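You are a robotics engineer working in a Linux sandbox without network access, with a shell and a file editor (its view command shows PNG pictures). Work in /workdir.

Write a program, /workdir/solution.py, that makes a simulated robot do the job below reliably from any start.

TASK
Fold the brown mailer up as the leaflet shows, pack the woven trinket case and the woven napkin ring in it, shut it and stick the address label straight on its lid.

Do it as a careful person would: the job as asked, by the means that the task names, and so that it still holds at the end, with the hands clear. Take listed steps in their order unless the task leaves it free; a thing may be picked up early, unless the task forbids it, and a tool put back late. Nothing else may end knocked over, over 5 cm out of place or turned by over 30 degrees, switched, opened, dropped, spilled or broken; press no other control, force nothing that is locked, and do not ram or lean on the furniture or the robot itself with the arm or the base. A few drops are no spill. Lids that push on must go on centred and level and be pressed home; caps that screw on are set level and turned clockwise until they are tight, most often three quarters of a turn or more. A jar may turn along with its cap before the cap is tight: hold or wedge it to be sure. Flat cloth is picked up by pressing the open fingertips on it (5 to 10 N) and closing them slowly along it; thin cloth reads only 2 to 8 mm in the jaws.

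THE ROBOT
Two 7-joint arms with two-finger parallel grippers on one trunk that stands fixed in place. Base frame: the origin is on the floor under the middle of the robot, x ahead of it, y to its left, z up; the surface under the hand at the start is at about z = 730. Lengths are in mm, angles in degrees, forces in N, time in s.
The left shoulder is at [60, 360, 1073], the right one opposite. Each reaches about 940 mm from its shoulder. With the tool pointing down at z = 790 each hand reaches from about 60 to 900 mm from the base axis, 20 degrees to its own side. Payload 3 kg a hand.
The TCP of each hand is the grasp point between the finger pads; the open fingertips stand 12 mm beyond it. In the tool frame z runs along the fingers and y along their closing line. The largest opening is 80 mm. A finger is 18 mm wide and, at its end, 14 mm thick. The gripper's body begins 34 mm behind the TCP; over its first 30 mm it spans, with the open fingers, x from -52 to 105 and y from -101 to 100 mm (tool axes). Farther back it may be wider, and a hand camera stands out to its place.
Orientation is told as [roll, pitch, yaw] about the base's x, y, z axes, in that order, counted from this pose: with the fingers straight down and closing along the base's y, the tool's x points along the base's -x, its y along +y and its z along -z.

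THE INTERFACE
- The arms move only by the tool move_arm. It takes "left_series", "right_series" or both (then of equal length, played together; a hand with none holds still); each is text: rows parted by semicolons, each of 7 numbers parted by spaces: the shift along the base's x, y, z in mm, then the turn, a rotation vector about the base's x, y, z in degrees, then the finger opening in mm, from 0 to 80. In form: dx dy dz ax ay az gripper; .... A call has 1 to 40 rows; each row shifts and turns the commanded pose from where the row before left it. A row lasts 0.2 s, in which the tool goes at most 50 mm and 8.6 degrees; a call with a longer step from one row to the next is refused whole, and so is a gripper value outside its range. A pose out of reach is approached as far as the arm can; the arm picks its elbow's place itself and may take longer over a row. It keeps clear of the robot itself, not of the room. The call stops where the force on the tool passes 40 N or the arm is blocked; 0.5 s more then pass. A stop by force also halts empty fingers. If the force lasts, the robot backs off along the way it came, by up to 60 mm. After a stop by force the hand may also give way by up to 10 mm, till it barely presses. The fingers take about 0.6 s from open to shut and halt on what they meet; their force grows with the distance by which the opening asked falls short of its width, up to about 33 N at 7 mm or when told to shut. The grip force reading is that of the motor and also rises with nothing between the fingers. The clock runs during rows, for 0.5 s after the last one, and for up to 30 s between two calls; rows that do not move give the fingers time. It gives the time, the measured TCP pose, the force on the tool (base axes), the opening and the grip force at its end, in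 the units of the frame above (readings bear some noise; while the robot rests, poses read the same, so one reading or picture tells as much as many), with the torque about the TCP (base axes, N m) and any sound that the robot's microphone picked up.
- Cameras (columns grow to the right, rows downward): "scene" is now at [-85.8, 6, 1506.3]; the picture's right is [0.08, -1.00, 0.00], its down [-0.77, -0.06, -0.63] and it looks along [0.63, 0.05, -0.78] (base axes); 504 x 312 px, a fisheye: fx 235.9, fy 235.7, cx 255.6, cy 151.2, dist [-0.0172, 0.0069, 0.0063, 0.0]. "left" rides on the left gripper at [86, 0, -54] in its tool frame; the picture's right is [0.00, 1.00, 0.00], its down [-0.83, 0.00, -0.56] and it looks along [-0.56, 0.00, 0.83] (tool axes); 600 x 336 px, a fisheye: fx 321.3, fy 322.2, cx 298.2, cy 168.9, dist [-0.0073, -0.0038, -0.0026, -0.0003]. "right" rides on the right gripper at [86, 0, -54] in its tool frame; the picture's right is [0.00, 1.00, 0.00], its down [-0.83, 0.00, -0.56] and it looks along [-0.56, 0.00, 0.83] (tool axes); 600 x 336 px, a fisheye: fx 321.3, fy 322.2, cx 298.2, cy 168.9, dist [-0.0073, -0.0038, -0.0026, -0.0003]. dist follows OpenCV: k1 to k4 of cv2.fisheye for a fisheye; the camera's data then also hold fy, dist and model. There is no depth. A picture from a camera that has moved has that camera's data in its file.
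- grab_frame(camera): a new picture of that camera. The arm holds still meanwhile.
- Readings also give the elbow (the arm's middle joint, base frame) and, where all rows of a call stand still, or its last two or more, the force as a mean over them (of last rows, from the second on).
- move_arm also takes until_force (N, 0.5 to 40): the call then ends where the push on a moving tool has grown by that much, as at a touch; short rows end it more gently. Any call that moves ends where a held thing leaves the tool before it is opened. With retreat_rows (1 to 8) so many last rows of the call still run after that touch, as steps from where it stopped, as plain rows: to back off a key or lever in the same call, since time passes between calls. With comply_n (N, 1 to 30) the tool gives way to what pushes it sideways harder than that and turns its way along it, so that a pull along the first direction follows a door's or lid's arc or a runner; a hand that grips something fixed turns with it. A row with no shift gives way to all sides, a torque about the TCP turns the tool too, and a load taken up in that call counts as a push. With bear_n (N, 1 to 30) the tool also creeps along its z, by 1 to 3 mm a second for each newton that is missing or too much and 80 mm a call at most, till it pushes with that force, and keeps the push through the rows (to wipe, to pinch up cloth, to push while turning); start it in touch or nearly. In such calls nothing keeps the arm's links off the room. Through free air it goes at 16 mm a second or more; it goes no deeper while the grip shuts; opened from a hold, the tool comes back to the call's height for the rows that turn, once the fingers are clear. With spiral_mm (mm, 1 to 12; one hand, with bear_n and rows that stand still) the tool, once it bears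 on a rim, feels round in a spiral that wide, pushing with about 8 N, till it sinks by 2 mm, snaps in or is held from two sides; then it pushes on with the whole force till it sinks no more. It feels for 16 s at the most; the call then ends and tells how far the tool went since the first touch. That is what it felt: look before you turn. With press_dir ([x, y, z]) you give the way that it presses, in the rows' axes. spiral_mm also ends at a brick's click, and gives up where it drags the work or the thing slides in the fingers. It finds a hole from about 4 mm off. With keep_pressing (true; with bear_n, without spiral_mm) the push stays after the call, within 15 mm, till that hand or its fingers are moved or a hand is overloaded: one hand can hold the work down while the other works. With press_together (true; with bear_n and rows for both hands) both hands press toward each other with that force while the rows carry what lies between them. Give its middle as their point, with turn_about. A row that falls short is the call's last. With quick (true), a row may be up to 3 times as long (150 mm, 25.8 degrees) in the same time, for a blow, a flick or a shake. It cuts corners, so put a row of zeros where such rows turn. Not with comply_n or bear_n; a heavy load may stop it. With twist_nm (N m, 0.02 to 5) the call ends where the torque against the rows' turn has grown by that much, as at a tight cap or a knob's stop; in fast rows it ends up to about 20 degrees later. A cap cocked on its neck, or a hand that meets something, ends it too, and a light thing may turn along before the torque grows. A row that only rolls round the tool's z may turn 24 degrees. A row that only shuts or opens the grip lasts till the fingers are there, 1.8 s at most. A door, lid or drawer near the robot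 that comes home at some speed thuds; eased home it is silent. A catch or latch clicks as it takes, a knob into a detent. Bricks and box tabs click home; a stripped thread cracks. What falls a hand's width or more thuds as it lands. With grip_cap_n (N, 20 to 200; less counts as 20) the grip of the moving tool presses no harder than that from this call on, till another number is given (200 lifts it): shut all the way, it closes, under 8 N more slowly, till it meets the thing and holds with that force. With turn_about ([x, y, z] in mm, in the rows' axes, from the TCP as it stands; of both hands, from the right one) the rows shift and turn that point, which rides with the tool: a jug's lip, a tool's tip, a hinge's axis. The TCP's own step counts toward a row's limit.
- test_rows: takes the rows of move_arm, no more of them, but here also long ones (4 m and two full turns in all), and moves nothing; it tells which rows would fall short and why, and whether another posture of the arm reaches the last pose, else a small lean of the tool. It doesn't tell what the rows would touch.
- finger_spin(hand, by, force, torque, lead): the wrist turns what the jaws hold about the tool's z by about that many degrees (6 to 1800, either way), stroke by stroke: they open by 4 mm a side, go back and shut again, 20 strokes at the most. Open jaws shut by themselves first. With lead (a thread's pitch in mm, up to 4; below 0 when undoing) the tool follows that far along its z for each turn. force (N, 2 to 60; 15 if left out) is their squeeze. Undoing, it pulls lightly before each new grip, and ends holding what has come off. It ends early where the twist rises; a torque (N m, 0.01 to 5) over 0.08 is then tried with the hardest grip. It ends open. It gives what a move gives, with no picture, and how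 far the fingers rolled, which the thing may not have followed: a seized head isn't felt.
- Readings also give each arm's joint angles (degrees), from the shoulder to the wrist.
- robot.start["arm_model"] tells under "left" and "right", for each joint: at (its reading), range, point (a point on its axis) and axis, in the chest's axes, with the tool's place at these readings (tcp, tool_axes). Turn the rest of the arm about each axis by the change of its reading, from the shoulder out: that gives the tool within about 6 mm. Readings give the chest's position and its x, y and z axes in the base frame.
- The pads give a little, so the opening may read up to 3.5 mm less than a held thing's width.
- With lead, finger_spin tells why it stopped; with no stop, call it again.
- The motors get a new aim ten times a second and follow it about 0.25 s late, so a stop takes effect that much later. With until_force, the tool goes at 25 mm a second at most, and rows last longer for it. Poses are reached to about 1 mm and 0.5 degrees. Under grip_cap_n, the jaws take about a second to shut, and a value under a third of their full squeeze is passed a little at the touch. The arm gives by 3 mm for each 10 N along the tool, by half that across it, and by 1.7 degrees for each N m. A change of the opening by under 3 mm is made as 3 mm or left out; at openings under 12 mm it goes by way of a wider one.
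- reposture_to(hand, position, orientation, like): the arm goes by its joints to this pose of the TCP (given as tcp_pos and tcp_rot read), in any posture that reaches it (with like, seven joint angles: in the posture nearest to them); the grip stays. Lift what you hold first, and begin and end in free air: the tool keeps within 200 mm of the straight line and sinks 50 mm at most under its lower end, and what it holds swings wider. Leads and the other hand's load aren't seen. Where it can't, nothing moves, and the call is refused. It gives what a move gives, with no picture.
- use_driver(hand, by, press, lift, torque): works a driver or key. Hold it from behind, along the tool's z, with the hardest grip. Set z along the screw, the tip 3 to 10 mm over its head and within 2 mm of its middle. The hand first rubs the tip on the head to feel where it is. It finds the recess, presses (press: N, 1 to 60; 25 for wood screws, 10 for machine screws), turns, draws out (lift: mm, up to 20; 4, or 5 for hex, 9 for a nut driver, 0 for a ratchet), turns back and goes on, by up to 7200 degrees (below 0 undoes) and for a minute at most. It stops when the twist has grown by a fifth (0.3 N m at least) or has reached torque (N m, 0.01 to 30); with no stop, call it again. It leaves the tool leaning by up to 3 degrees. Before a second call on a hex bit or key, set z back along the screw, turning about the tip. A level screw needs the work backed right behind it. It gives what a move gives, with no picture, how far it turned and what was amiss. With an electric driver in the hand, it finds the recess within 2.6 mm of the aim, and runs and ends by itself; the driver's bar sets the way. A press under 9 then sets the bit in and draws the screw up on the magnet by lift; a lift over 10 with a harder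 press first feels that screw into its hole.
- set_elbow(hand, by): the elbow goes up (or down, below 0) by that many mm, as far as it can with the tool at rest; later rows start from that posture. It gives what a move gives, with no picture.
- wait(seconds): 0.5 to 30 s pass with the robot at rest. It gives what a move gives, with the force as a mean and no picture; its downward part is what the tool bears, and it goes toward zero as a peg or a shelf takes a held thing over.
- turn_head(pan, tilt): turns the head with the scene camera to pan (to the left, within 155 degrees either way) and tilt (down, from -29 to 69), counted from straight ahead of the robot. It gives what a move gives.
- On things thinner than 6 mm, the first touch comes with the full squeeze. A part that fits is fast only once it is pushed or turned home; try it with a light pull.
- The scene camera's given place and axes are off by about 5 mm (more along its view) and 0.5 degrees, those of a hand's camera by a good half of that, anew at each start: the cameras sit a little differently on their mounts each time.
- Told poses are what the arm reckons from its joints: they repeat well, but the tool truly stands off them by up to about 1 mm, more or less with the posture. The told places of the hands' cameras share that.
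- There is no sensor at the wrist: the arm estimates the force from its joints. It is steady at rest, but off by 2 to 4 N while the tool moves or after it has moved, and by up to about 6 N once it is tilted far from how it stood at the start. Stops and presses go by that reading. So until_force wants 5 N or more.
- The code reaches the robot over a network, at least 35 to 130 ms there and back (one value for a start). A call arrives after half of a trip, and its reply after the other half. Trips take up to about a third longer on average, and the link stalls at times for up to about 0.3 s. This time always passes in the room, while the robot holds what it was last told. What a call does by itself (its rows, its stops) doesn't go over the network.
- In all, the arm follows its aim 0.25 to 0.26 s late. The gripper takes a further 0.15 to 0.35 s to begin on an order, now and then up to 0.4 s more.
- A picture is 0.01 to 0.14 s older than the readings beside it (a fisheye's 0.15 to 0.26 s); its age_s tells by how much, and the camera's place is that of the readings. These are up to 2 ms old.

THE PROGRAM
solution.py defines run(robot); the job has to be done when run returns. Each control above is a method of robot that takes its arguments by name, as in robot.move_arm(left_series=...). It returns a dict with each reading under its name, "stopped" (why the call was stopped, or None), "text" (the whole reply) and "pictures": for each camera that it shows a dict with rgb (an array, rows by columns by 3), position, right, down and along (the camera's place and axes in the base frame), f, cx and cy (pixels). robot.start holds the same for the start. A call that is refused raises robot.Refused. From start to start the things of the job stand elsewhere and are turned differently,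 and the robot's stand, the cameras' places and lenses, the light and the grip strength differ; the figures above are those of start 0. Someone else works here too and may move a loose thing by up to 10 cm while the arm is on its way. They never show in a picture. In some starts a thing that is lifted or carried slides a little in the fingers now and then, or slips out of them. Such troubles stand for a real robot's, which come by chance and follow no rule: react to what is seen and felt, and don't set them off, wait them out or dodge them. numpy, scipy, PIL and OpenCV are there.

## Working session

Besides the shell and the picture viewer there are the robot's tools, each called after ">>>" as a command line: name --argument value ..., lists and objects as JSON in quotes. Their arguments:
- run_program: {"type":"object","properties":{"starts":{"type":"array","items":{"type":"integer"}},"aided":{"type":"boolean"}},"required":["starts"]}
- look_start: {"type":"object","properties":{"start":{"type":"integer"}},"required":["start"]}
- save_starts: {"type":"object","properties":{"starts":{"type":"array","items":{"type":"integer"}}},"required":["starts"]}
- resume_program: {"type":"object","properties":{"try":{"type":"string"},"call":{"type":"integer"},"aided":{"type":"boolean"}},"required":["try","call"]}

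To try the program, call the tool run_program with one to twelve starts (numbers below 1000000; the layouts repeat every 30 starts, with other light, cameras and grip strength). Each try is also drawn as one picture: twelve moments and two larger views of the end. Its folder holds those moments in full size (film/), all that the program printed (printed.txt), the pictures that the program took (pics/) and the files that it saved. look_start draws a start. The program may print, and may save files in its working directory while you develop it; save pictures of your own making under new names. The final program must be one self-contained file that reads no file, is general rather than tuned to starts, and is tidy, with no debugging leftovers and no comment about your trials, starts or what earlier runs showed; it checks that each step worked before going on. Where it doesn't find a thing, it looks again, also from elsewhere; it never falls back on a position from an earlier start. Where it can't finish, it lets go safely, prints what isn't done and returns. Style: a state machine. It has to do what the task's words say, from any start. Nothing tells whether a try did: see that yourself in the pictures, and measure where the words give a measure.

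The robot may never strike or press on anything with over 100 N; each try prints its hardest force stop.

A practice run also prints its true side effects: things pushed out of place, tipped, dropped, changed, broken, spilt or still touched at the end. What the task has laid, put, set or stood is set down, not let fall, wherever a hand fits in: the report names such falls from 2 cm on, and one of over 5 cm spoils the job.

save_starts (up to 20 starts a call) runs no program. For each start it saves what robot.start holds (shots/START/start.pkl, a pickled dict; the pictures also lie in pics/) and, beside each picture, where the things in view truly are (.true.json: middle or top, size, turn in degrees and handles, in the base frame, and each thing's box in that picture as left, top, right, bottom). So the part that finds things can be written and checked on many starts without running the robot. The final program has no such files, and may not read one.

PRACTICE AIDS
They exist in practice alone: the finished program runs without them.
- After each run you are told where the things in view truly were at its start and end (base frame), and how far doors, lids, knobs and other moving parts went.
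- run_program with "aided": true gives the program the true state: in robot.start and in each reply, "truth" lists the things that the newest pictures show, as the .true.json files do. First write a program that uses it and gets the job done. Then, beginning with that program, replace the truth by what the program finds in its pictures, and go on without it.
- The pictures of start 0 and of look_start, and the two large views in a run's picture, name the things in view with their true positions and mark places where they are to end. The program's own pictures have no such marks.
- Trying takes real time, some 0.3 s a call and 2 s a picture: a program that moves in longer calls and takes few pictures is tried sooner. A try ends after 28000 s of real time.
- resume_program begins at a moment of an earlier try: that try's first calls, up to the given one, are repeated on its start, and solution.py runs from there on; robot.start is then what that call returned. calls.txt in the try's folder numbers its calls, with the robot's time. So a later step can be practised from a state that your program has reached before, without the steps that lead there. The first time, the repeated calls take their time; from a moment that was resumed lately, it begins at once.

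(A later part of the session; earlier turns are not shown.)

View /workdir/pics/a.png

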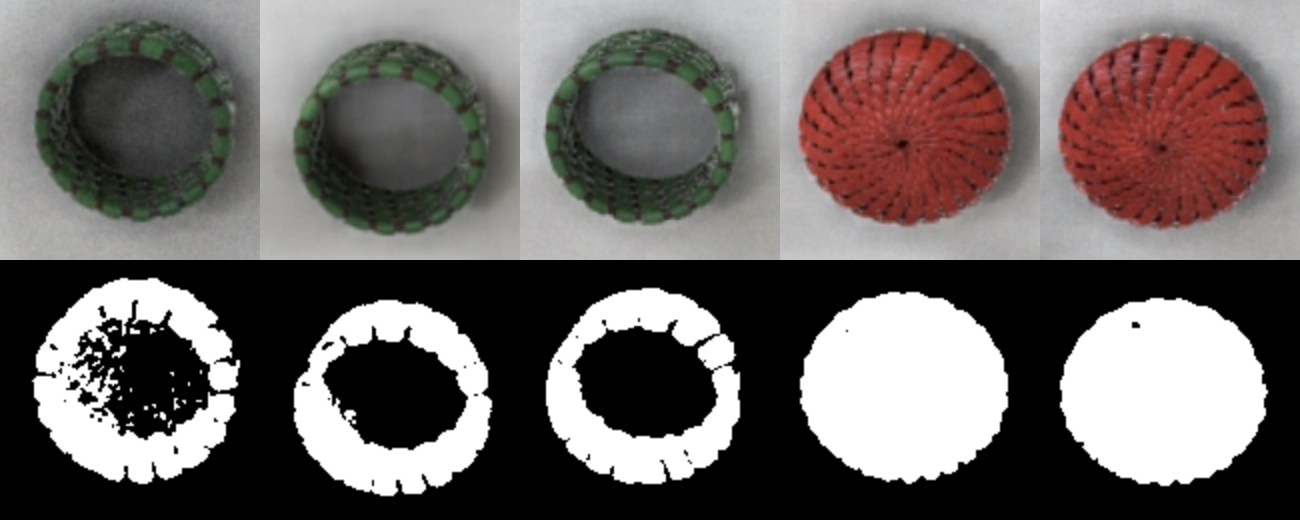

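```bash
cd /workdir/fin; ls -la; wc -l p*.py; cat p1*.py
```

```text
total 224
drwxr-xr-x 2 agent agent  4096 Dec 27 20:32 .
drwxr-xr-x 8 agent agent  4096 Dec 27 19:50 ..
-rwxr-xr-x 1 agent agent   181 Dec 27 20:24 L
-rw-r--r-- 1 agent agent  5599 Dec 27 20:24 dev.py
-rw-r--r-- 1 agent agent 71198 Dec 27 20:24 full.py
-rwxr-xr-x 1 agent agent   387 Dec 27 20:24 mk
-rw-r--r-- 1 agent agent  6332 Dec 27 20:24 p1.py
-rw-r--r-- 1 agent agent 12310 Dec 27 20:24 p2.py
-rw-r--r-- 1 agent agent  9159 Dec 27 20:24 p3.py
-rw-r--r-- 1 agent agent 12499 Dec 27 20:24 p4.py
-rw-r--r-- 1 agent agent  8667 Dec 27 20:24 p5.py
-rw-r--r-- 1 agent agent 22231 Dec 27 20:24 p6.py
-rw-r--r-- 1 agent agent  2203 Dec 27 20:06 probe1.py
-rw-r--r-- 1 agent agent  2376 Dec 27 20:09 probe2.py
-rw-r--r-- 1 agent agent  1962 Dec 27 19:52 scene.pkl
-rw-r--r-- 1 agent agent  1827 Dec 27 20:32 t_cal.py
-rw-r--r-- 1 agent agent  1793 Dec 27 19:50 t_col.py
-rw-r--r-- 1 agent agent   535 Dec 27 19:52 t_lab.py
-rw-r--r-- 1 agent agent  2266 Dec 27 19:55 t_lay.py
-rw-r--r-- 1 agent agent  1542 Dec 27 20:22 t_plan.py
-rw-r--r-- 1 agent agent  1931 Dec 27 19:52 t_scene.py
-rw-r--r-- 1 agent agent   799 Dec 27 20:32 t_thing.py
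  177 p1.py
  267 p2.py
  211 p3.py
  289 p4.py
  178 p5.py
  499 p6.py
   31 probe1.py
   30 probe2.py
 1682 total
"""Fold the mailer, pack the trinket case and the napkin ring, shut it and label it.

Places are mostly told in the mailer's own frame: the origin lies on the table under the
middle of its floor, u runs to its right, v toward its lid and w upward. Units are mm,
degrees and N. A side is +1 for the mailer's right and -1 for its left.
"""
import contextlib
import itertools
import math
import re
from collections import Counter, namedtuple

import cv2
import numpy as np
from scipy import ndimage
from scipy.spatial.transform import Rotation

LEFT, RIGHT = "left", "right"
HAND = {-1: LEFT, 1: RIGHT}
TABLE = 730.0
SQUARE = -90.0          # yaw of a frame whose v points straight away from the robot
U, V, W = np.eye(3)


class Trouble(Exception):
    """A step did not work out."""


# ---------------------------------------------------------------- geometry

def vec(*values):
    return np.array(values, float)


def sin(degrees):
    return math.sin(math.radians(degrees))


def cos(degrees):
    return math.cos(math.radians(degrees))


def wrap(degrees):
    return (degrees + 180) % 360 - 180


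def rot(axis, degrees):
    axis = np.asarray(axis, float)
    return Rotation.from_rotvec(axis / np.linalg.norm(axis) * degrees, degrees=True).as_matrix()


def grid(*axes):
    return np.array(list(itertools.product(*axes)), float)


class Frame:
    """A place and a turn on the table top."""

    def __init__(self, x, y, yaw):
        self.x, self.y, self.yaw = float(x), float(y), wrap(float(yaw))
        self.origin = vec(x, y, TABLE)
        self.axes = np.array([[cos(yaw), -sin(yaw), 0], [sin(yaw), cos(yaw), 0], [0, 0, 1]])

    def to_base(self, points):
        return np.asarray(points, float) @ self.axes.T + self.origin

    def to_local(self, points):
        return (np.asarray(points, float) - self.origin) @ self.axes

    def moved(self, du=0.0, dv=0.0, turn=0.0):
        return Frame(*self.to_base((du, dv, 0))[:2], self.yaw + turn)

    def offset(self, other):
        """The other frame's shift (u, v) and turn as seen from this one."""
        return vec(*self.to_local(other.origin)[:2], wrap(other.yaw - self.yaw))

    def near(self, other, distance, turn):
        offset = self.offset(other)
        return np.hypot(*offset[:2]) <= distance and abs(offset[2]) <= turn


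ROOM = Frame(0, 0, SQUARE)


# ---------------------------------------------------------------- shapes

def rectangle(u0, u1, v0, v1):
    return [(u0, v0), (u1, v0), (u1, v1), (u0, v1)]


def along_outline(corners, spacing):
    """Points along a closed outline, and the outline's direction at each."""
    corners = np.asarray(corners, float)
    points, directions = [], []
    for a, b in zip(corners, np.roll(corners, -1, 0)):
        length = np.linalg.norm(b - a)
        count = max(1, round(length / spacing))
        points += [a + (b - a) * (i + 0.5) / count for i in range(count)]
        directions += [(b - a) / length] * count
    return np.array(points), np.array(directions)


class Shape:
    """Flat faces that make up a thing; only the edges of the firm ones are measured."""

    def __init__(self, firm, loose=()):
        self.faces = []
        for face in [*firm, *loose]:
            face = np.asarray(face, float)
            steps = np.linspace(0, 1, 4, endpoint=False)[None, :, None]
            rim = face[:, None] + (np.roll(face, -1, 0) - face)[:, None] * steps
            self.faces.append(rim.reshape(-1, 3))
        outlines = [along_outline(face, 5) for face in firm]
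        self.points, self.directions = (np.vstack(part) for part in zip(*outlines))


def card(outline, place=lambda points: points):
    """The two faces of a panel of card, from its outline in the flat blank."""
    return [place(np.array([(u, v, w) for u, v in outline], float)) for w in (0, CARD)]


def hinged(point, axis, degrees):
    return lambda points: (points - point) @ rot(axis, degrees).T + point


def block(u, v, w0, w1):
    bottom, top = ([(*corner, w) for corner in rectangle(-u, u, -v, v)] for w in (w0, w1))
    return [bottom, top] + [[bottom[i - 1], bottom[i], top[i], top[i - 1]] for i in range(4)]


def both_sides(outline):
    return [[(side * u, v) for u, v in outline] for side in (1, -1)]


CARD = 2.8
WALL = 57.0
FRONT_HINGE, BACK_HINGE = vec(0, -51.5, 1.4), vec(0, 51.5, 1.4)
FRONT_EDGE = -108.5
SIDE_HINGE = 93.3
LID_V, LID_W, LID_DEPTH = 53.5, 58.4, 99.7
NOOK = vec(137.5, 53, 0)    # the inner corner between an ear and a side flap
EAR = [(90, 54), (137.5, 54), (137.5, 92), (112, 106.5), (90, 107)]
FLAP = [(93.3, -53), (150.3, -53), (150.3, -49), (212.7, -46), (212.7, 46), (150.3, 49),
        (150.3, 53), (93.3, 53)]
WING = [(82, 110), (100, 120), (110, 128), (120, 140), (129, 154), (129, 184), (82, 201)]
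TUCK = [(-77, 208.2), (77, 208.2), (77, 238), (71, 252), (57, 258), (-57, 258), (-71, 252),
        (-77, 238)]
FLOOR = [rectangle(-93.3, 93.3, -51.5, 51.5)]
LID = [rectangle(-82, 82, 108.5, 208.2), TUCK, *both_sides(WING)]
BACK = [rectangle(-90, 90, 51.5, 108.5), *both_sides(EAR)]
FRONT = [[(u, -v) for u, v in outline] for outline in BACK]


def cards(outlines, place=lambda points: points):
    return [face for outline in outlines for face in card(outline, place)]


BLANK = Shape(cards(FLOOR + both_sides(FLAP) + FRONT + BACK + LID))
UPRIGHT_LID = cards(LID, hinged(BACK_HINGE, U, 90))
RAISED = {side: Shape(cards([flap]), block(90, 53, 0, 59) + UPRIGHT_LID)
          for side, flap in zip((1, -1), both_sides(FLAP))}
TRAY = Shape(block(94.7, 52.9, 0, 59), UPRIGHT_LID)
PARCEL = Shape(block(94.7, 52.9, 0, 59))

LABEL_W = 75.0              # the label's height on its feeder
LABEL, STUCK_LABEL = (Shape([[(u, v, w) for u, v in rectangle(-30, 30, -40, 40)]])
                      for w in (LABEL_W, 59))
MAILER_BLOCK = vec(-130, -55, -1), vec(130, 90, 210)
FEEDER = vec(-60, -40, -1), vec(60, 102, 77)    # its corners in the label's frame

# The case is taken across, the ring by its wall: grip is the TCP's distance from the middle,
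# opening and held tell the jaws' width before and in the grip, spot is u in the mailer.
Thing = namedtuple("Thing", "name colour radius height grip opening held spot")
CASE = Thing("trinket case", "red", 28.0, 22.0, 0, 72, (48, 60), -26)
RING = Thing("napkin ring", "green", 25.5, 21.0, 22, 22, (2, 11), 45)
THINGS = (CASE, RING)
```

```bash
cd /workdir/fin; cat p3*.py p4*.py
```

```text
# ---------------------------------------------------------------- moving

TIP = 12.3                  # the fingertips lie this far beyond the TCP
TOOL_DOWN = np.diag([-1.0, 1.0, -1.0])
HIGH = 240.0                # the TCP passes over everything at this height
ELBOW_OUT = [-116, 31, 110, 137, -34, 60, -75]  # a posture at rest that keeps the arms apart

Pose = namedtuple("Pose", "at axes gap", defaults=(None, None, None))   # None keeps what was
Leg = namedtuple("Leg", "poses step turn", defaults=(45, 8))            # mm and degrees a row
STILL = Pose()


def upright(camera=0, lean=0, toward=0):
    """Tool axes with the fingers down; camera and toward (of the lean) are angles from u."""
    x = vec(cos(camera), sin(camera), 0)
    return rot((-sin(toward), cos(toward), 0), lean) @ np.column_stack([x, np.cross(x, W), -W])


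def pose(point, axes, gap=None, part=(0, 0, TIP)):
    """The pose that brings a part of the hand (in tool axes) to a point."""
    return Pose(vec(*point) - axes @ vec(*part), axes, gap)


def shifted(start, *shift):
    return start._replace(at=start.at + shift)


def sided(side, right):
    """A pose of the right hand as it is, or its mirror image for the left hand."""
    flip = vec(side, 1, 1)
    return Pose(None if right.at is None else right.at * flip,
                None if right.axes is None else right.axes * flip[:, None] * (1, side, 1),
                right.gap)


def placed(frame, local):
    """A pose within a frame, told in the base frame."""
    return Pose(None if local.at is None else frame.to_base(local.at),
                None if local.axes is None else frame.axes @ local.axes, local.gap)


def gaps_early(poses):
    """The fingers follow late, so each pose asks for the next one's opening."""
    return [this._replace(gap=after.gap) for this, after in zip(poses, poses[1:] + poses[-1:])]


def dwell(seconds):
    return Leg([STILL] * round(seconds / 0.2))


def turn_between(axes, other):
    return Rotation.from_matrix(other @ axes.T).as_rotvec(degrees=True)


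def in_rows(start, leg):
    """The poses of a leg, filled in so that no step from one to the next is too long."""
    rows = []
    for goal in leg.poses:
        goal = Pose(*(old if new is None else new for old, new in zip(start, goal)))
        shift, turn = goal.at - start.at, turn_between(start.axes, goal.axes)
        steps = max(np.linalg.norm(shift) / leg.step, np.linalg.norm(turn) / leg.turn)
        count = max(1, math.ceil(steps - 1e-6))
        for share in np.arange(1, count + 1) / count:
            turned = Rotation.from_rotvec(turn * share, degrees=True).as_matrix()
            rows.append(Pose(start.at + shift * share, turned @ start.axes, goal.gap))
        start = goal
    return rows


def as_text(start, rows):
    steps = [(*(row.at - before.at), *turn_between(before.axes, row.axes), row.gap)
             for before, row in zip([start] + rows, rows)]
    return "; ".join(" ".join(f"{value:.3f}" for value in step) for step in steps)


class Arms:
    """Moves the hands through poses that are told in self.frame."""

    def __init__(self, robot):
        self.robot = robot
        self.readings = dict(robot.start)
        self.frame = ROOM
        self.clicks = 0
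        self.aim = {side: Pose(gap=80) for side in HAND}
        self.resync(*HAND)

    def call(self, control, **arguments):
        try:
            reply = getattr(self.robot, control)(**arguments)
        except self.robot.Refused as refusal:
            raise Trouble(f"{control} was refused: {refusal}") from refusal
        self.readings.update(reply)
        self.clicks += len(re.findall("heard:.*click", reply["text"]))
        return reply

    def reading(self, side, name):
        return np.array(self.readings[f"{HAND[side]}_{name}"], float)

    def gap(self, side):
        return float(self.reading(side, "finger_gap"))

    def measured(self, side):
        turn = Rotation.from_euler("xyz", self.reading(side, "tcp_rot"), degrees=True)
        return Pose(self.reading(side, "tcp_pos"), turn.as_matrix() @ TOOL_DOWN, self.gap(side))

    def resync(self, *sides):
        """Take the measured poses for the commanded ones."""
        for side in sides:
            self.aim[side] = self.measured(side)._replace(gap=self.aim[side].gap)

    def aimed(self, side):
        at, axes, gap = self.aim[side]
        return Pose(self.frame.to_local(at), self.frame.axes.T @ axes, gap)

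    def point(self, side, part=(0, 0, TIP)):
        """Where a part of the hand is measured to be."""
        at, axes, _ = self.measured(side)
        return self.frame.to_local(at + axes @ part)

    def _rows(self, side, leg):
        poses = [placed(self.frame, local) for local in leg.poses]
        return in_rows(self.aim[side], leg._replace(poses=poses))

    def move(self, legs, **options):
        """Play a leg for each side given, together. Tells whether a touch ended it."""
        paths = {side: self._rows(side, leg) for side, leg in legs.items()}
        while any(paths.values()):
            count = min(40, max(map(len, paths.values())))
            series = {}
            for side, path in paths.items():
                path += [(path or [self.aim[side]])[-1]] * (count - len(path))
                series[f"{HAND[side]}_series"] = as_text(self.aim[side], path[:count])
                self.aim[side] = path[count - 1]
            reply = self.call("move_arm", **series, **options)
            stopped = reply["stopped"] or ""
            missed = re.search(r"out of reach.*short by ([\d.]+) mm and ([\d.]+)", reply["text"])
            if stopped or missed:
                self.resync(*paths)
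            if "as was asked" in stopped:
                return True
            if "left the tool" in stopped:
                count = int(re.search(r"stopped in row (\d+)", reply["text"]).group(1)) - 1
            elif stopped or (missed and max(map(float, missed.groups())) > 4):
                raise Trouble(stopped or missed.group(0))
            paths = {side: in_rows(self.aim[side], Leg(path[count:], 49, 8.5))
                     for side, path in paths.items()}
        return False

    def go(self, side, *poses, step=45, **options):
        return self.move({side: Leg(poses, step)}, **options)

    def shift(self, side, *shift, step=45):
        self.go(side, shifted(self.aimed(side), *shift), step=step)

    def play(self, side, legs, **options):
        """Play the legs of a motion that is written for the right hand."""
        for leg in legs:
            poses = [sided(side, right) for right in leg.poses]
            self.move({side: leg._replace(poses=poses)}, **options)

    def feel_down(self, side, height):
        """Lower the fingertips toward a height. Gives theirs if they touch on the way."""
        goal = shifted(self.aimed(side), 0, 0, height - self.point(side)[2])
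        return self.point(side)[2] if self.go(side, goal, step=4, until_force=7) else None

    def bear(self, side, force, seconds, **options):
        """Press along the fingers. Leave the press by let_up."""
        self.move({side: dwell(seconds)}, bear_n=force, **options)
        self.resync(side)

    def let_up(self, side, *shift):
        self.shift(side, *shift, step=8)
        self.resync(side)

    def reaches(self, side, poses):
        rows = self._rows(side, Leg(poses, 3000, 60))
        reply = self.call("test_rows", **{f"{HAND[side]}_series": as_text(self.aim[side], rows)})
        return "fall short" not in reply["text"]

    def route(self, side, goal, height=HIGH):
        """Poses up to a height, across and down. The wrist turns by way of its middle."""
        start = self.aimed(side)
        height = max(height, goal.at[2])
        first = vec(*start.at[:2], max(height, start.at[2]))
        last = vec(*goal.at[:2], height)
        middle = self.frame.axes.T @ ROOM.axes @ sided(side, Pose(axes=upright())).axes
        turns = [turn_between(middle, axes) for axes in (start.axes, goal.axes)]
        across = [Pose(first + (last - first) * share,
                       Rotation.from_rotvec(turns[0] + (turns[1] - turns[0]) * share,
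                                            degrees=True).as_matrix() @ middle, goal.gap)
                  for share in (0.5, 1)]
        return [Pose(first), *across, goal]

    def travel(self, goals, height=HIGH):
        self.move({side: Leg(self.route(side, goal, height)) for side, goal in goals.items()})

    def rest(self, *sides):
        """Take hands out of the way, with the elbows turned outward."""
        frame, self.frame = self.frame, ROOM
        try:
            self.travel({side: sided(side, Pose(vec(440, 520, 290), upright(), 80))
                         for side in sides})
        finally:
            self.frame = frame
        for side in sides:
            if abs(self.reading(side, "joint angles") - ELBOW_OUT).max() > 20:
                self.call("reposture_to", hand=HAND[side], like=ELBOW_OUT,
                          position=self.reading(side, "tcp_pos").tolist(),
                          orientation=self.reading(side, "tcp_rot").tolist())
                self.resync(side)

# ---------------------------------------------------------------- motions
# Written for the right hand in the mailer's frame; the left hand plays their mirror images.

LIFT_U = 68.0               # where along its length the front wall is lifted
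LIFT_REACH = 160.4          # from the back hinge to the front edge
PIN_AXES = upright(72, 26, 50)
TUCK_HINGE = vec(10, LID_V, 158)
WING_AXES = rot(W, 3) @ upright(0, 58)
LABEL_SPOT = vec(25, 3.7)
ASIDE = pose((260, 20, 190), upright(0, 15))
OVER_TRAY = Pose(vec(0, -20, 240), upright(-90), 80)
OVER_PARCEL = Pose(vec(0, -30, 200), upright(-90), 80)
OVER_LABEL = Pose(vec(60, 0, 215), upright(), 40)
OVER_FLAP = pose((200, -10, 180), upright(0, -8), 80)


def nook_pose(frame, corner, stance, slack, height):
    """Shut fingertips in an inner corner of the blank, told in the room's frame.

    stance is the camera's way and a lean away from it; leaning, only one edge comes down.
    """
    camera, lean = stance
    half_width = 3 if lean else 9
    turned = frame.axes.T @ ROOM.axes @ upright(camera)
    half_size = half_width * abs(turned[:, 0]) + 14 * abs(turned[:, 1])
    point = frame.to_base(vec(*corner, 0) * (NOOK + half_size + slack) + height * W)
    low_edge = ROOM.to_local(point) - half_width * upright(camera)[:, 0]
    return pose(low_edge, upright(camera, -lean, camera), 0, (-9, 0, TIP))


def pin_pose(height):
    """A corner of the shut fingertips over the back wall, to pin it to the table."""
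    return pose((40, 101, CARD + height), PIN_AXES, 0, (9, 0, TIP))


def raised(angle):
    return vec(0, -cos(angle), sin(angle))


def lift_pose(angle, reach, roll):
    """The near finger against the front edge while the floor swings about the back hinge."""
    axes = upright(0, np.interp(angle, (20, 75), (-8, 8)))
    edge = BACK_HINGE + LIFT_U * U + reach * raised(angle)
    return pose(edge, rot(U, roll) @ axes, 80, vec(0, 40, TIP) + 0.78 * roll * axes[2])


def swing_pose(angle, roll, depth=27, gap=0):
    """The front wall in the jaws, with the floor at an angle and the wall at roll from plumb."""
    hinge = BACK_HINGE + LIFT_U * U + 103 * raised(angle)
    return pose(hinge + depth * raised(90 - roll), rot(U, roll) @ upright(0, 10), gap)


def stand_floor_up(roll):
    angles = (0, 2, 4, 6, 9, 12, 16, 20, *range(25, 76, 5))
    return [Leg([lift_pose(angle, 158 if angle <= 30 else 159, roll) for angle in angles]),
            Leg([swing_pose(90, 0, gap=80)], 10, 5),
            Leg([Pose(gap=0)])]


def crease_walls():
    """Bend the back crease well over, then lower the floor with the front wall kept plumb."""
    return [Leg([swing_pose(angle, 90 - angle, 26) for angle in (*range(95, 136, 5), 139, 143)]),
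            dwell(6),
            Leg([*(swing_pose(angle, 90 - angle) for angle in range(140, 94, -5)),
                 swing_pose(90, 0, 29), swing_pose(82, 8, 30), swing_pose(77, 13),
                 *(swing_pose(angle, angle / 5.5, 25.5) for angle in range(70, -1, -5))])]


def hold_pose(u, w, gap=None):
    """The jaws astride the front wall, which they tip slightly outward."""
    roll = rot(U, 4)
    return Pose(FRONT_HINGE + roll @ (u, 0, w - 1.4), roll @ upright(0, 10), gap)


def take_front_wall(depth, gap):
    return [Leg([hold_pose(130, 120, gap), hold_pose(80, 95)]),
            Leg([hold_pose(70, depth)], 20),
            Leg([Pose(gap=0)])]


def fold_back_ear():
    """Sweep the ear in with the far finger, then push it well past square and hold it."""
    def sweep(angle, radius=33):
        axes = upright(np.interp(angle, (0, 50, 100), (0, -28, -45)), 36,
                       np.interp(angle, (25, 100), (0, -20)))
        point = (90 + radius * cos(angle), 57.7 - radius * sin(angle), 27)
        return pose(point, axes, 36, (0, -25, TIP))

    def poke(u, v, w=27):
        return pose((u, v, w), upright(-80, 12, -50), 0)

    start = sweep(-30, 42)
    return [Leg([shifted(start, 60, 0, 90), shifted(start, 45, 0, 10)]),
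            Leg([start, sweep(-15, 36), *map(sweep, range(0, 91, 15)), sweep(100)], 10),
            Leg([sweep(70), sweep(40), shifted(sweep(40), 45, 0, 10), poke(165, 20, 32)]),
            Leg([poke(140, 20), poke(105, 18)], 12),
            Leg([poke(88, 22), poke(80, 28), poke(75, 34), poke(73, 39)], 6),
            dwell(6),
            Leg([poke(85, 24), poke(105, 18), poke(150, 18), poke(160, 0, 70)], 20)]


def fold_front_ear():
    def finger(u, v, w=26):
        return pose((u, v, w), upright(0, 20), 80, (0, -47, TIP))

    def sweep(angle):
        return finger(90 + 32 * cos(angle), -51.5 + 32 * sin(angle))

    return [Leg([finger(135, -70, 100), finger(128, -82, 70), finger(124, -82)]),
            Leg([*map(sweep, range(-40, 121, 20)), sweep(127), sweep(134)], 10),
            dwell(5),
            Leg([sweep(100), sweep(80), sweep(60), finger(135, -25, 30)], 15),
            Leg([finger(160, -25, 110)])]


def straighten_back_wall():
    """With the jaws astride the tuck flap, swing the back wall and lid past plumb."""
    def astride(angle, radius, u=50):
        point = BACK_HINGE + (u, radius * cos(angle), radius * sin(angle))
        return pose(point, rot(U, (angle - 90) * 0.6) @ upright(), 76)

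    return [Leg([astride(80, 200, 190), astride(72, 235, 150), astride(68, 235)]),
            Leg([astride(68, 174)], 25),
            Leg([astride(angle, 174) for angle in (80, 90, 98, 105)]),
            Leg([astride(85, 174), astride(82, 235), astride(82, 235, 190)])]


def wedge_pose(u, w):
    """The upper edge of the shut fingertips, in line with the side flap."""
    return pose((u, -15, w), upright(0, 25), 0, (-9, 0, TIP))


def raise_flap():
    arc = ((10, 104), (20, 100), (35, 97), (50, 95), (65, 95), (78, 95), (86, 95))
    return [Leg([wedge_pose(SIDE_HINGE + r * cos(a), 1.4 + r * sin(a)) for a, r in arc], 10),
            Leg([wedge_pose(170, 105), wedge_pose(220, 120)])]


def roll_flap_over():
    """Stand the outer wall up and roll the inner wall over the ears, with the inner finger."""
    def finger(u, w, gap=50):
        return pose((u, -10, w), upright(-90), gap, (0, gap / 2, TIP))

    return [Leg([finger(235, 110), finger(230, 50), finger(205, 50)]),
            Leg([finger(180, 55), finger(160, 70), finger(138, 86), finger(115, 95)], 10),
            Leg([finger(95, 98), finger(75, 92)], 8),
            Leg([finger(60, 80, 70), finger(52, 64, 70)], 8),
            Leg([finger(49, 50, 70), finger(50, 35, 66)], 5),
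            Leg([finger(56, 26, 56), finger(66, 22, 38)], 5),
            Leg([finger(76, 20, 22)], 5)]


def clamp_pose(w, gap, u=89.9):
    """The jaws astride a double side wall."""
    return pose((u, -10, w), upright(-90), gap)


def thing_part(thing):
    """Where a gripped thing's middle is in the tool's axes, level with the fingertips."""
    return vec(0, -thing.grip, TIP)


def grip_pose(thing, point, camera=-90, gap=None):
    return pose(point, upright(camera), gap, thing_part(thing))


def approach_tray(thing, start):
    """A low way for a carried thing to the mailer's left front, and up over its wall."""
    u, v, _ = start.at
    return [Pose(vec(min(u, -250), v, start.at[2])), grip_pose(thing, (-250, -60, 40)),
            grip_pose(thing, (-190, -60, 80))]


def wing_pose(gap, u=58, v=55, w=95):
    """The far finger behind the upright lid, the near one before its wing."""
    return pose((u, v - max(gap, 6) / 2, w), WING_AXES, gap)


def fold_wing():
    def sweep(angle, radius=34):
        point = (82 + radius * cos(angle), LID_V - radius * sin(angle),
                 np.interp(angle, (30, 100), (106, 100)))
        return pose(point, WING_AXES, 40, (0, 27, TIP))

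    start = sweep(-32, 40)
    return [Leg([shifted(start, 70, 0, 60)._replace(axes=upright(0, 30)),
                 shifted(start, 50, 0, 10), start]),
            Leg([*map(sweep, range(-15, 106, 15)), sweep(118)], 10),
            Leg([wing_pose(0)] * 5)]


def leave_wing():
    return [Leg([wing_pose(15, v=58), wing_pose(25, v=62), wing_pose(32, v=62),
                 wing_pose(32, 62, 60), wing_pose(32, 75, 60, 99), wing_pose(32, 110, 60, 105),
                 wing_pose(32, 150, 60, 135)], 15)]


def square_wing():
    """Pull a wing that was long held shut back to square."""
    def hook(u, v, w=108):
        return pose((u, v, w), upright(-45, 45, -45), 50, (0, 25, TIP))

    return [Leg([hook(125, -21, 130), hook(85, -18)]),
            Leg([hook(62, -12), hook(57, 3.5), hook(58, 13.5)], 12),
            Leg([hook(69, 13.5)], 4),
            Leg([hook(67, 1.5), hook(80, -16, 115), hook(160, -26, 150)], 20)]


def lid_pose(angle, roll, gap, depth=0):
    """The far finger on the back of the lid, which is swung forward by angle."""
    point = vec(TUCK_HINGE[0], LID_V, LID_W - depth) + rot(U, angle) @ (0, 1.4, 68.7)
    return pose(point, rot(U, roll) @ upright(), gap, (0, -gap / 2, TIP))


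def fold_tuck():
    """Sweep the tuck flap forward and end with it and the lid wedged between the fingers."""
    def finger(angle, radius, roll=0, gap=44, thickness=14):
        point = TUCK_HINGE + rot(U, angle) @ (0, 1.4, radius)
        return pose(point, rot(U, roll) @ upright(), gap, (0, gap / 2 + thickness, TIP))

    start = finger(-25, 44)
    wedging = ((90, 28, 0, 44), (93, 28, -7, 44), (96, 28, -14, 44), (99, 28, -21, 44),
               (102, 27, -28, 41), (105, 27, -35, 38), (107, 27, -40, 38))
    return [Leg([pose((190, 70, 200), upright(0, 15), 44), shifted(start, 120, 0, 20),
                 shifted(start, 0, 0, 10), start]),
            Leg([finger(angle, 42) for angle in (-10, 0, 10, 20, 30, 45, 60, 75, 90)], 8),
            Leg(gaps_early([finger(*values, 0) for values in wedging])
                + [lid_pose(0, -41, 37)] * 2)]


def lower_lid():
    """Swing the lid down till the tuck flap is inside the front wall, let it go and press."""
    def wedged(angles):
        return [lid_pose(angle, angle - 39, 33) for angle in angles]

    opening = ((29, 33), (25, 36), (22, 39), (18, 42), (14, 46), (10, 50), (6, 54), (3, 58),
               (0, 62), (0, 62))
    return [Leg(gaps_early([lid_pose(0, -41, 37), lid_pose(2, -38, 35), *wedged(range(4, 31, 3))])),
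            Leg(wedged((*range(33, 55, 3), *range(56, 69, 2)))),
            Leg(gaps_early([lid_pose(68 + 0.8 * i, *values) for i, values in enumerate(opening)])),
            Leg([lid_pose(angle, 0, 62, 1) for angle in range(76, 91, 2)]),
            Leg([lid_pose(90, 0, 62, 6)], 2)]


def peel_label(roll, swing):
    """In the label's frame: take its free end by its faces and draw it up off the feeder."""
    def tips(v, w, gap=0):
        return pose((0, v, w), rot(U, roll) @ upright(0, swing), gap)

    return [Leg([tips(-50, 150, 40), tips(-50, 95, 40)]),
            Leg([tips(-32, 80, 40), tips(-22, 77, 40)], 10),
            Leg([tips(-22, 77)]),
            Leg([tips(-22, 82), tips(-20, 92), tips(-14, 108)], 4),
            Leg([tips(-5, 125), tips(0, 160)], 8)]


def label_pose(height, swing, chord=60):
    """The label's held end at a height over the lid while its far end touches down."""
    v = LABEL_SPOT[1] + 33 - math.sqrt(chord ** 2 - height ** 2)
    return pose((LABEL_SPOT[0], v, 58 + height), rot(U, 48) @ upright(0, swing), 0)


def lay_label(swing):
    bending = ((40, 60), (33, 59.8), (26, 59.5), (19, 59), (13, 58.4))
    return [Leg([shifted(label_pose(40, swing), 0, 0, 20)]),
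            Leg([shifted(label_pose(42, swing), 0, 0, 2)], 8),
            Leg([label_pose(height, swing, chord) for height, chord in bending], 4)]


def release_label(swing):
    """Open only the upper finger, then draw the lower one out from under the glue."""
    held = label_pose(13, swing, 58.4)
    opening = [Pose(held.at - held.axes[:, 1] * gap / 2, gap=12) for gap in (2, 6, 10, 12, 12)]
    return [Leg(opening),
            Leg([shifted(opening[-1], 0, -6, 1), shifted(opening[-1], 0, -12, 2)], 2),
            Leg([shifted(opening[-1], 0, -30, 4)], 3),
            Leg([shifted(opening[-1], 0, -40, 30), shifted(opening[-1], 170, -10, 110)], 30)]


def presser_pose(v, w):
    """The left hand's fingertips over the label's far end."""
    return pose((LABEL_SPOT[0], v, w), upright(90, 22, 90), 16, (9, 0, TIP))


def dab_label():
    """For the left hand: press the label on, spot by spot, from its far end to its near one."""
    return [pose((LABEL_SPOT[0], LABEL_SPOT[1] + v, w), upright(90), 18)
            for v in (28, 9, -10, -29) for w in (68, 62, 56, 56, 56, 62, 68)]
```

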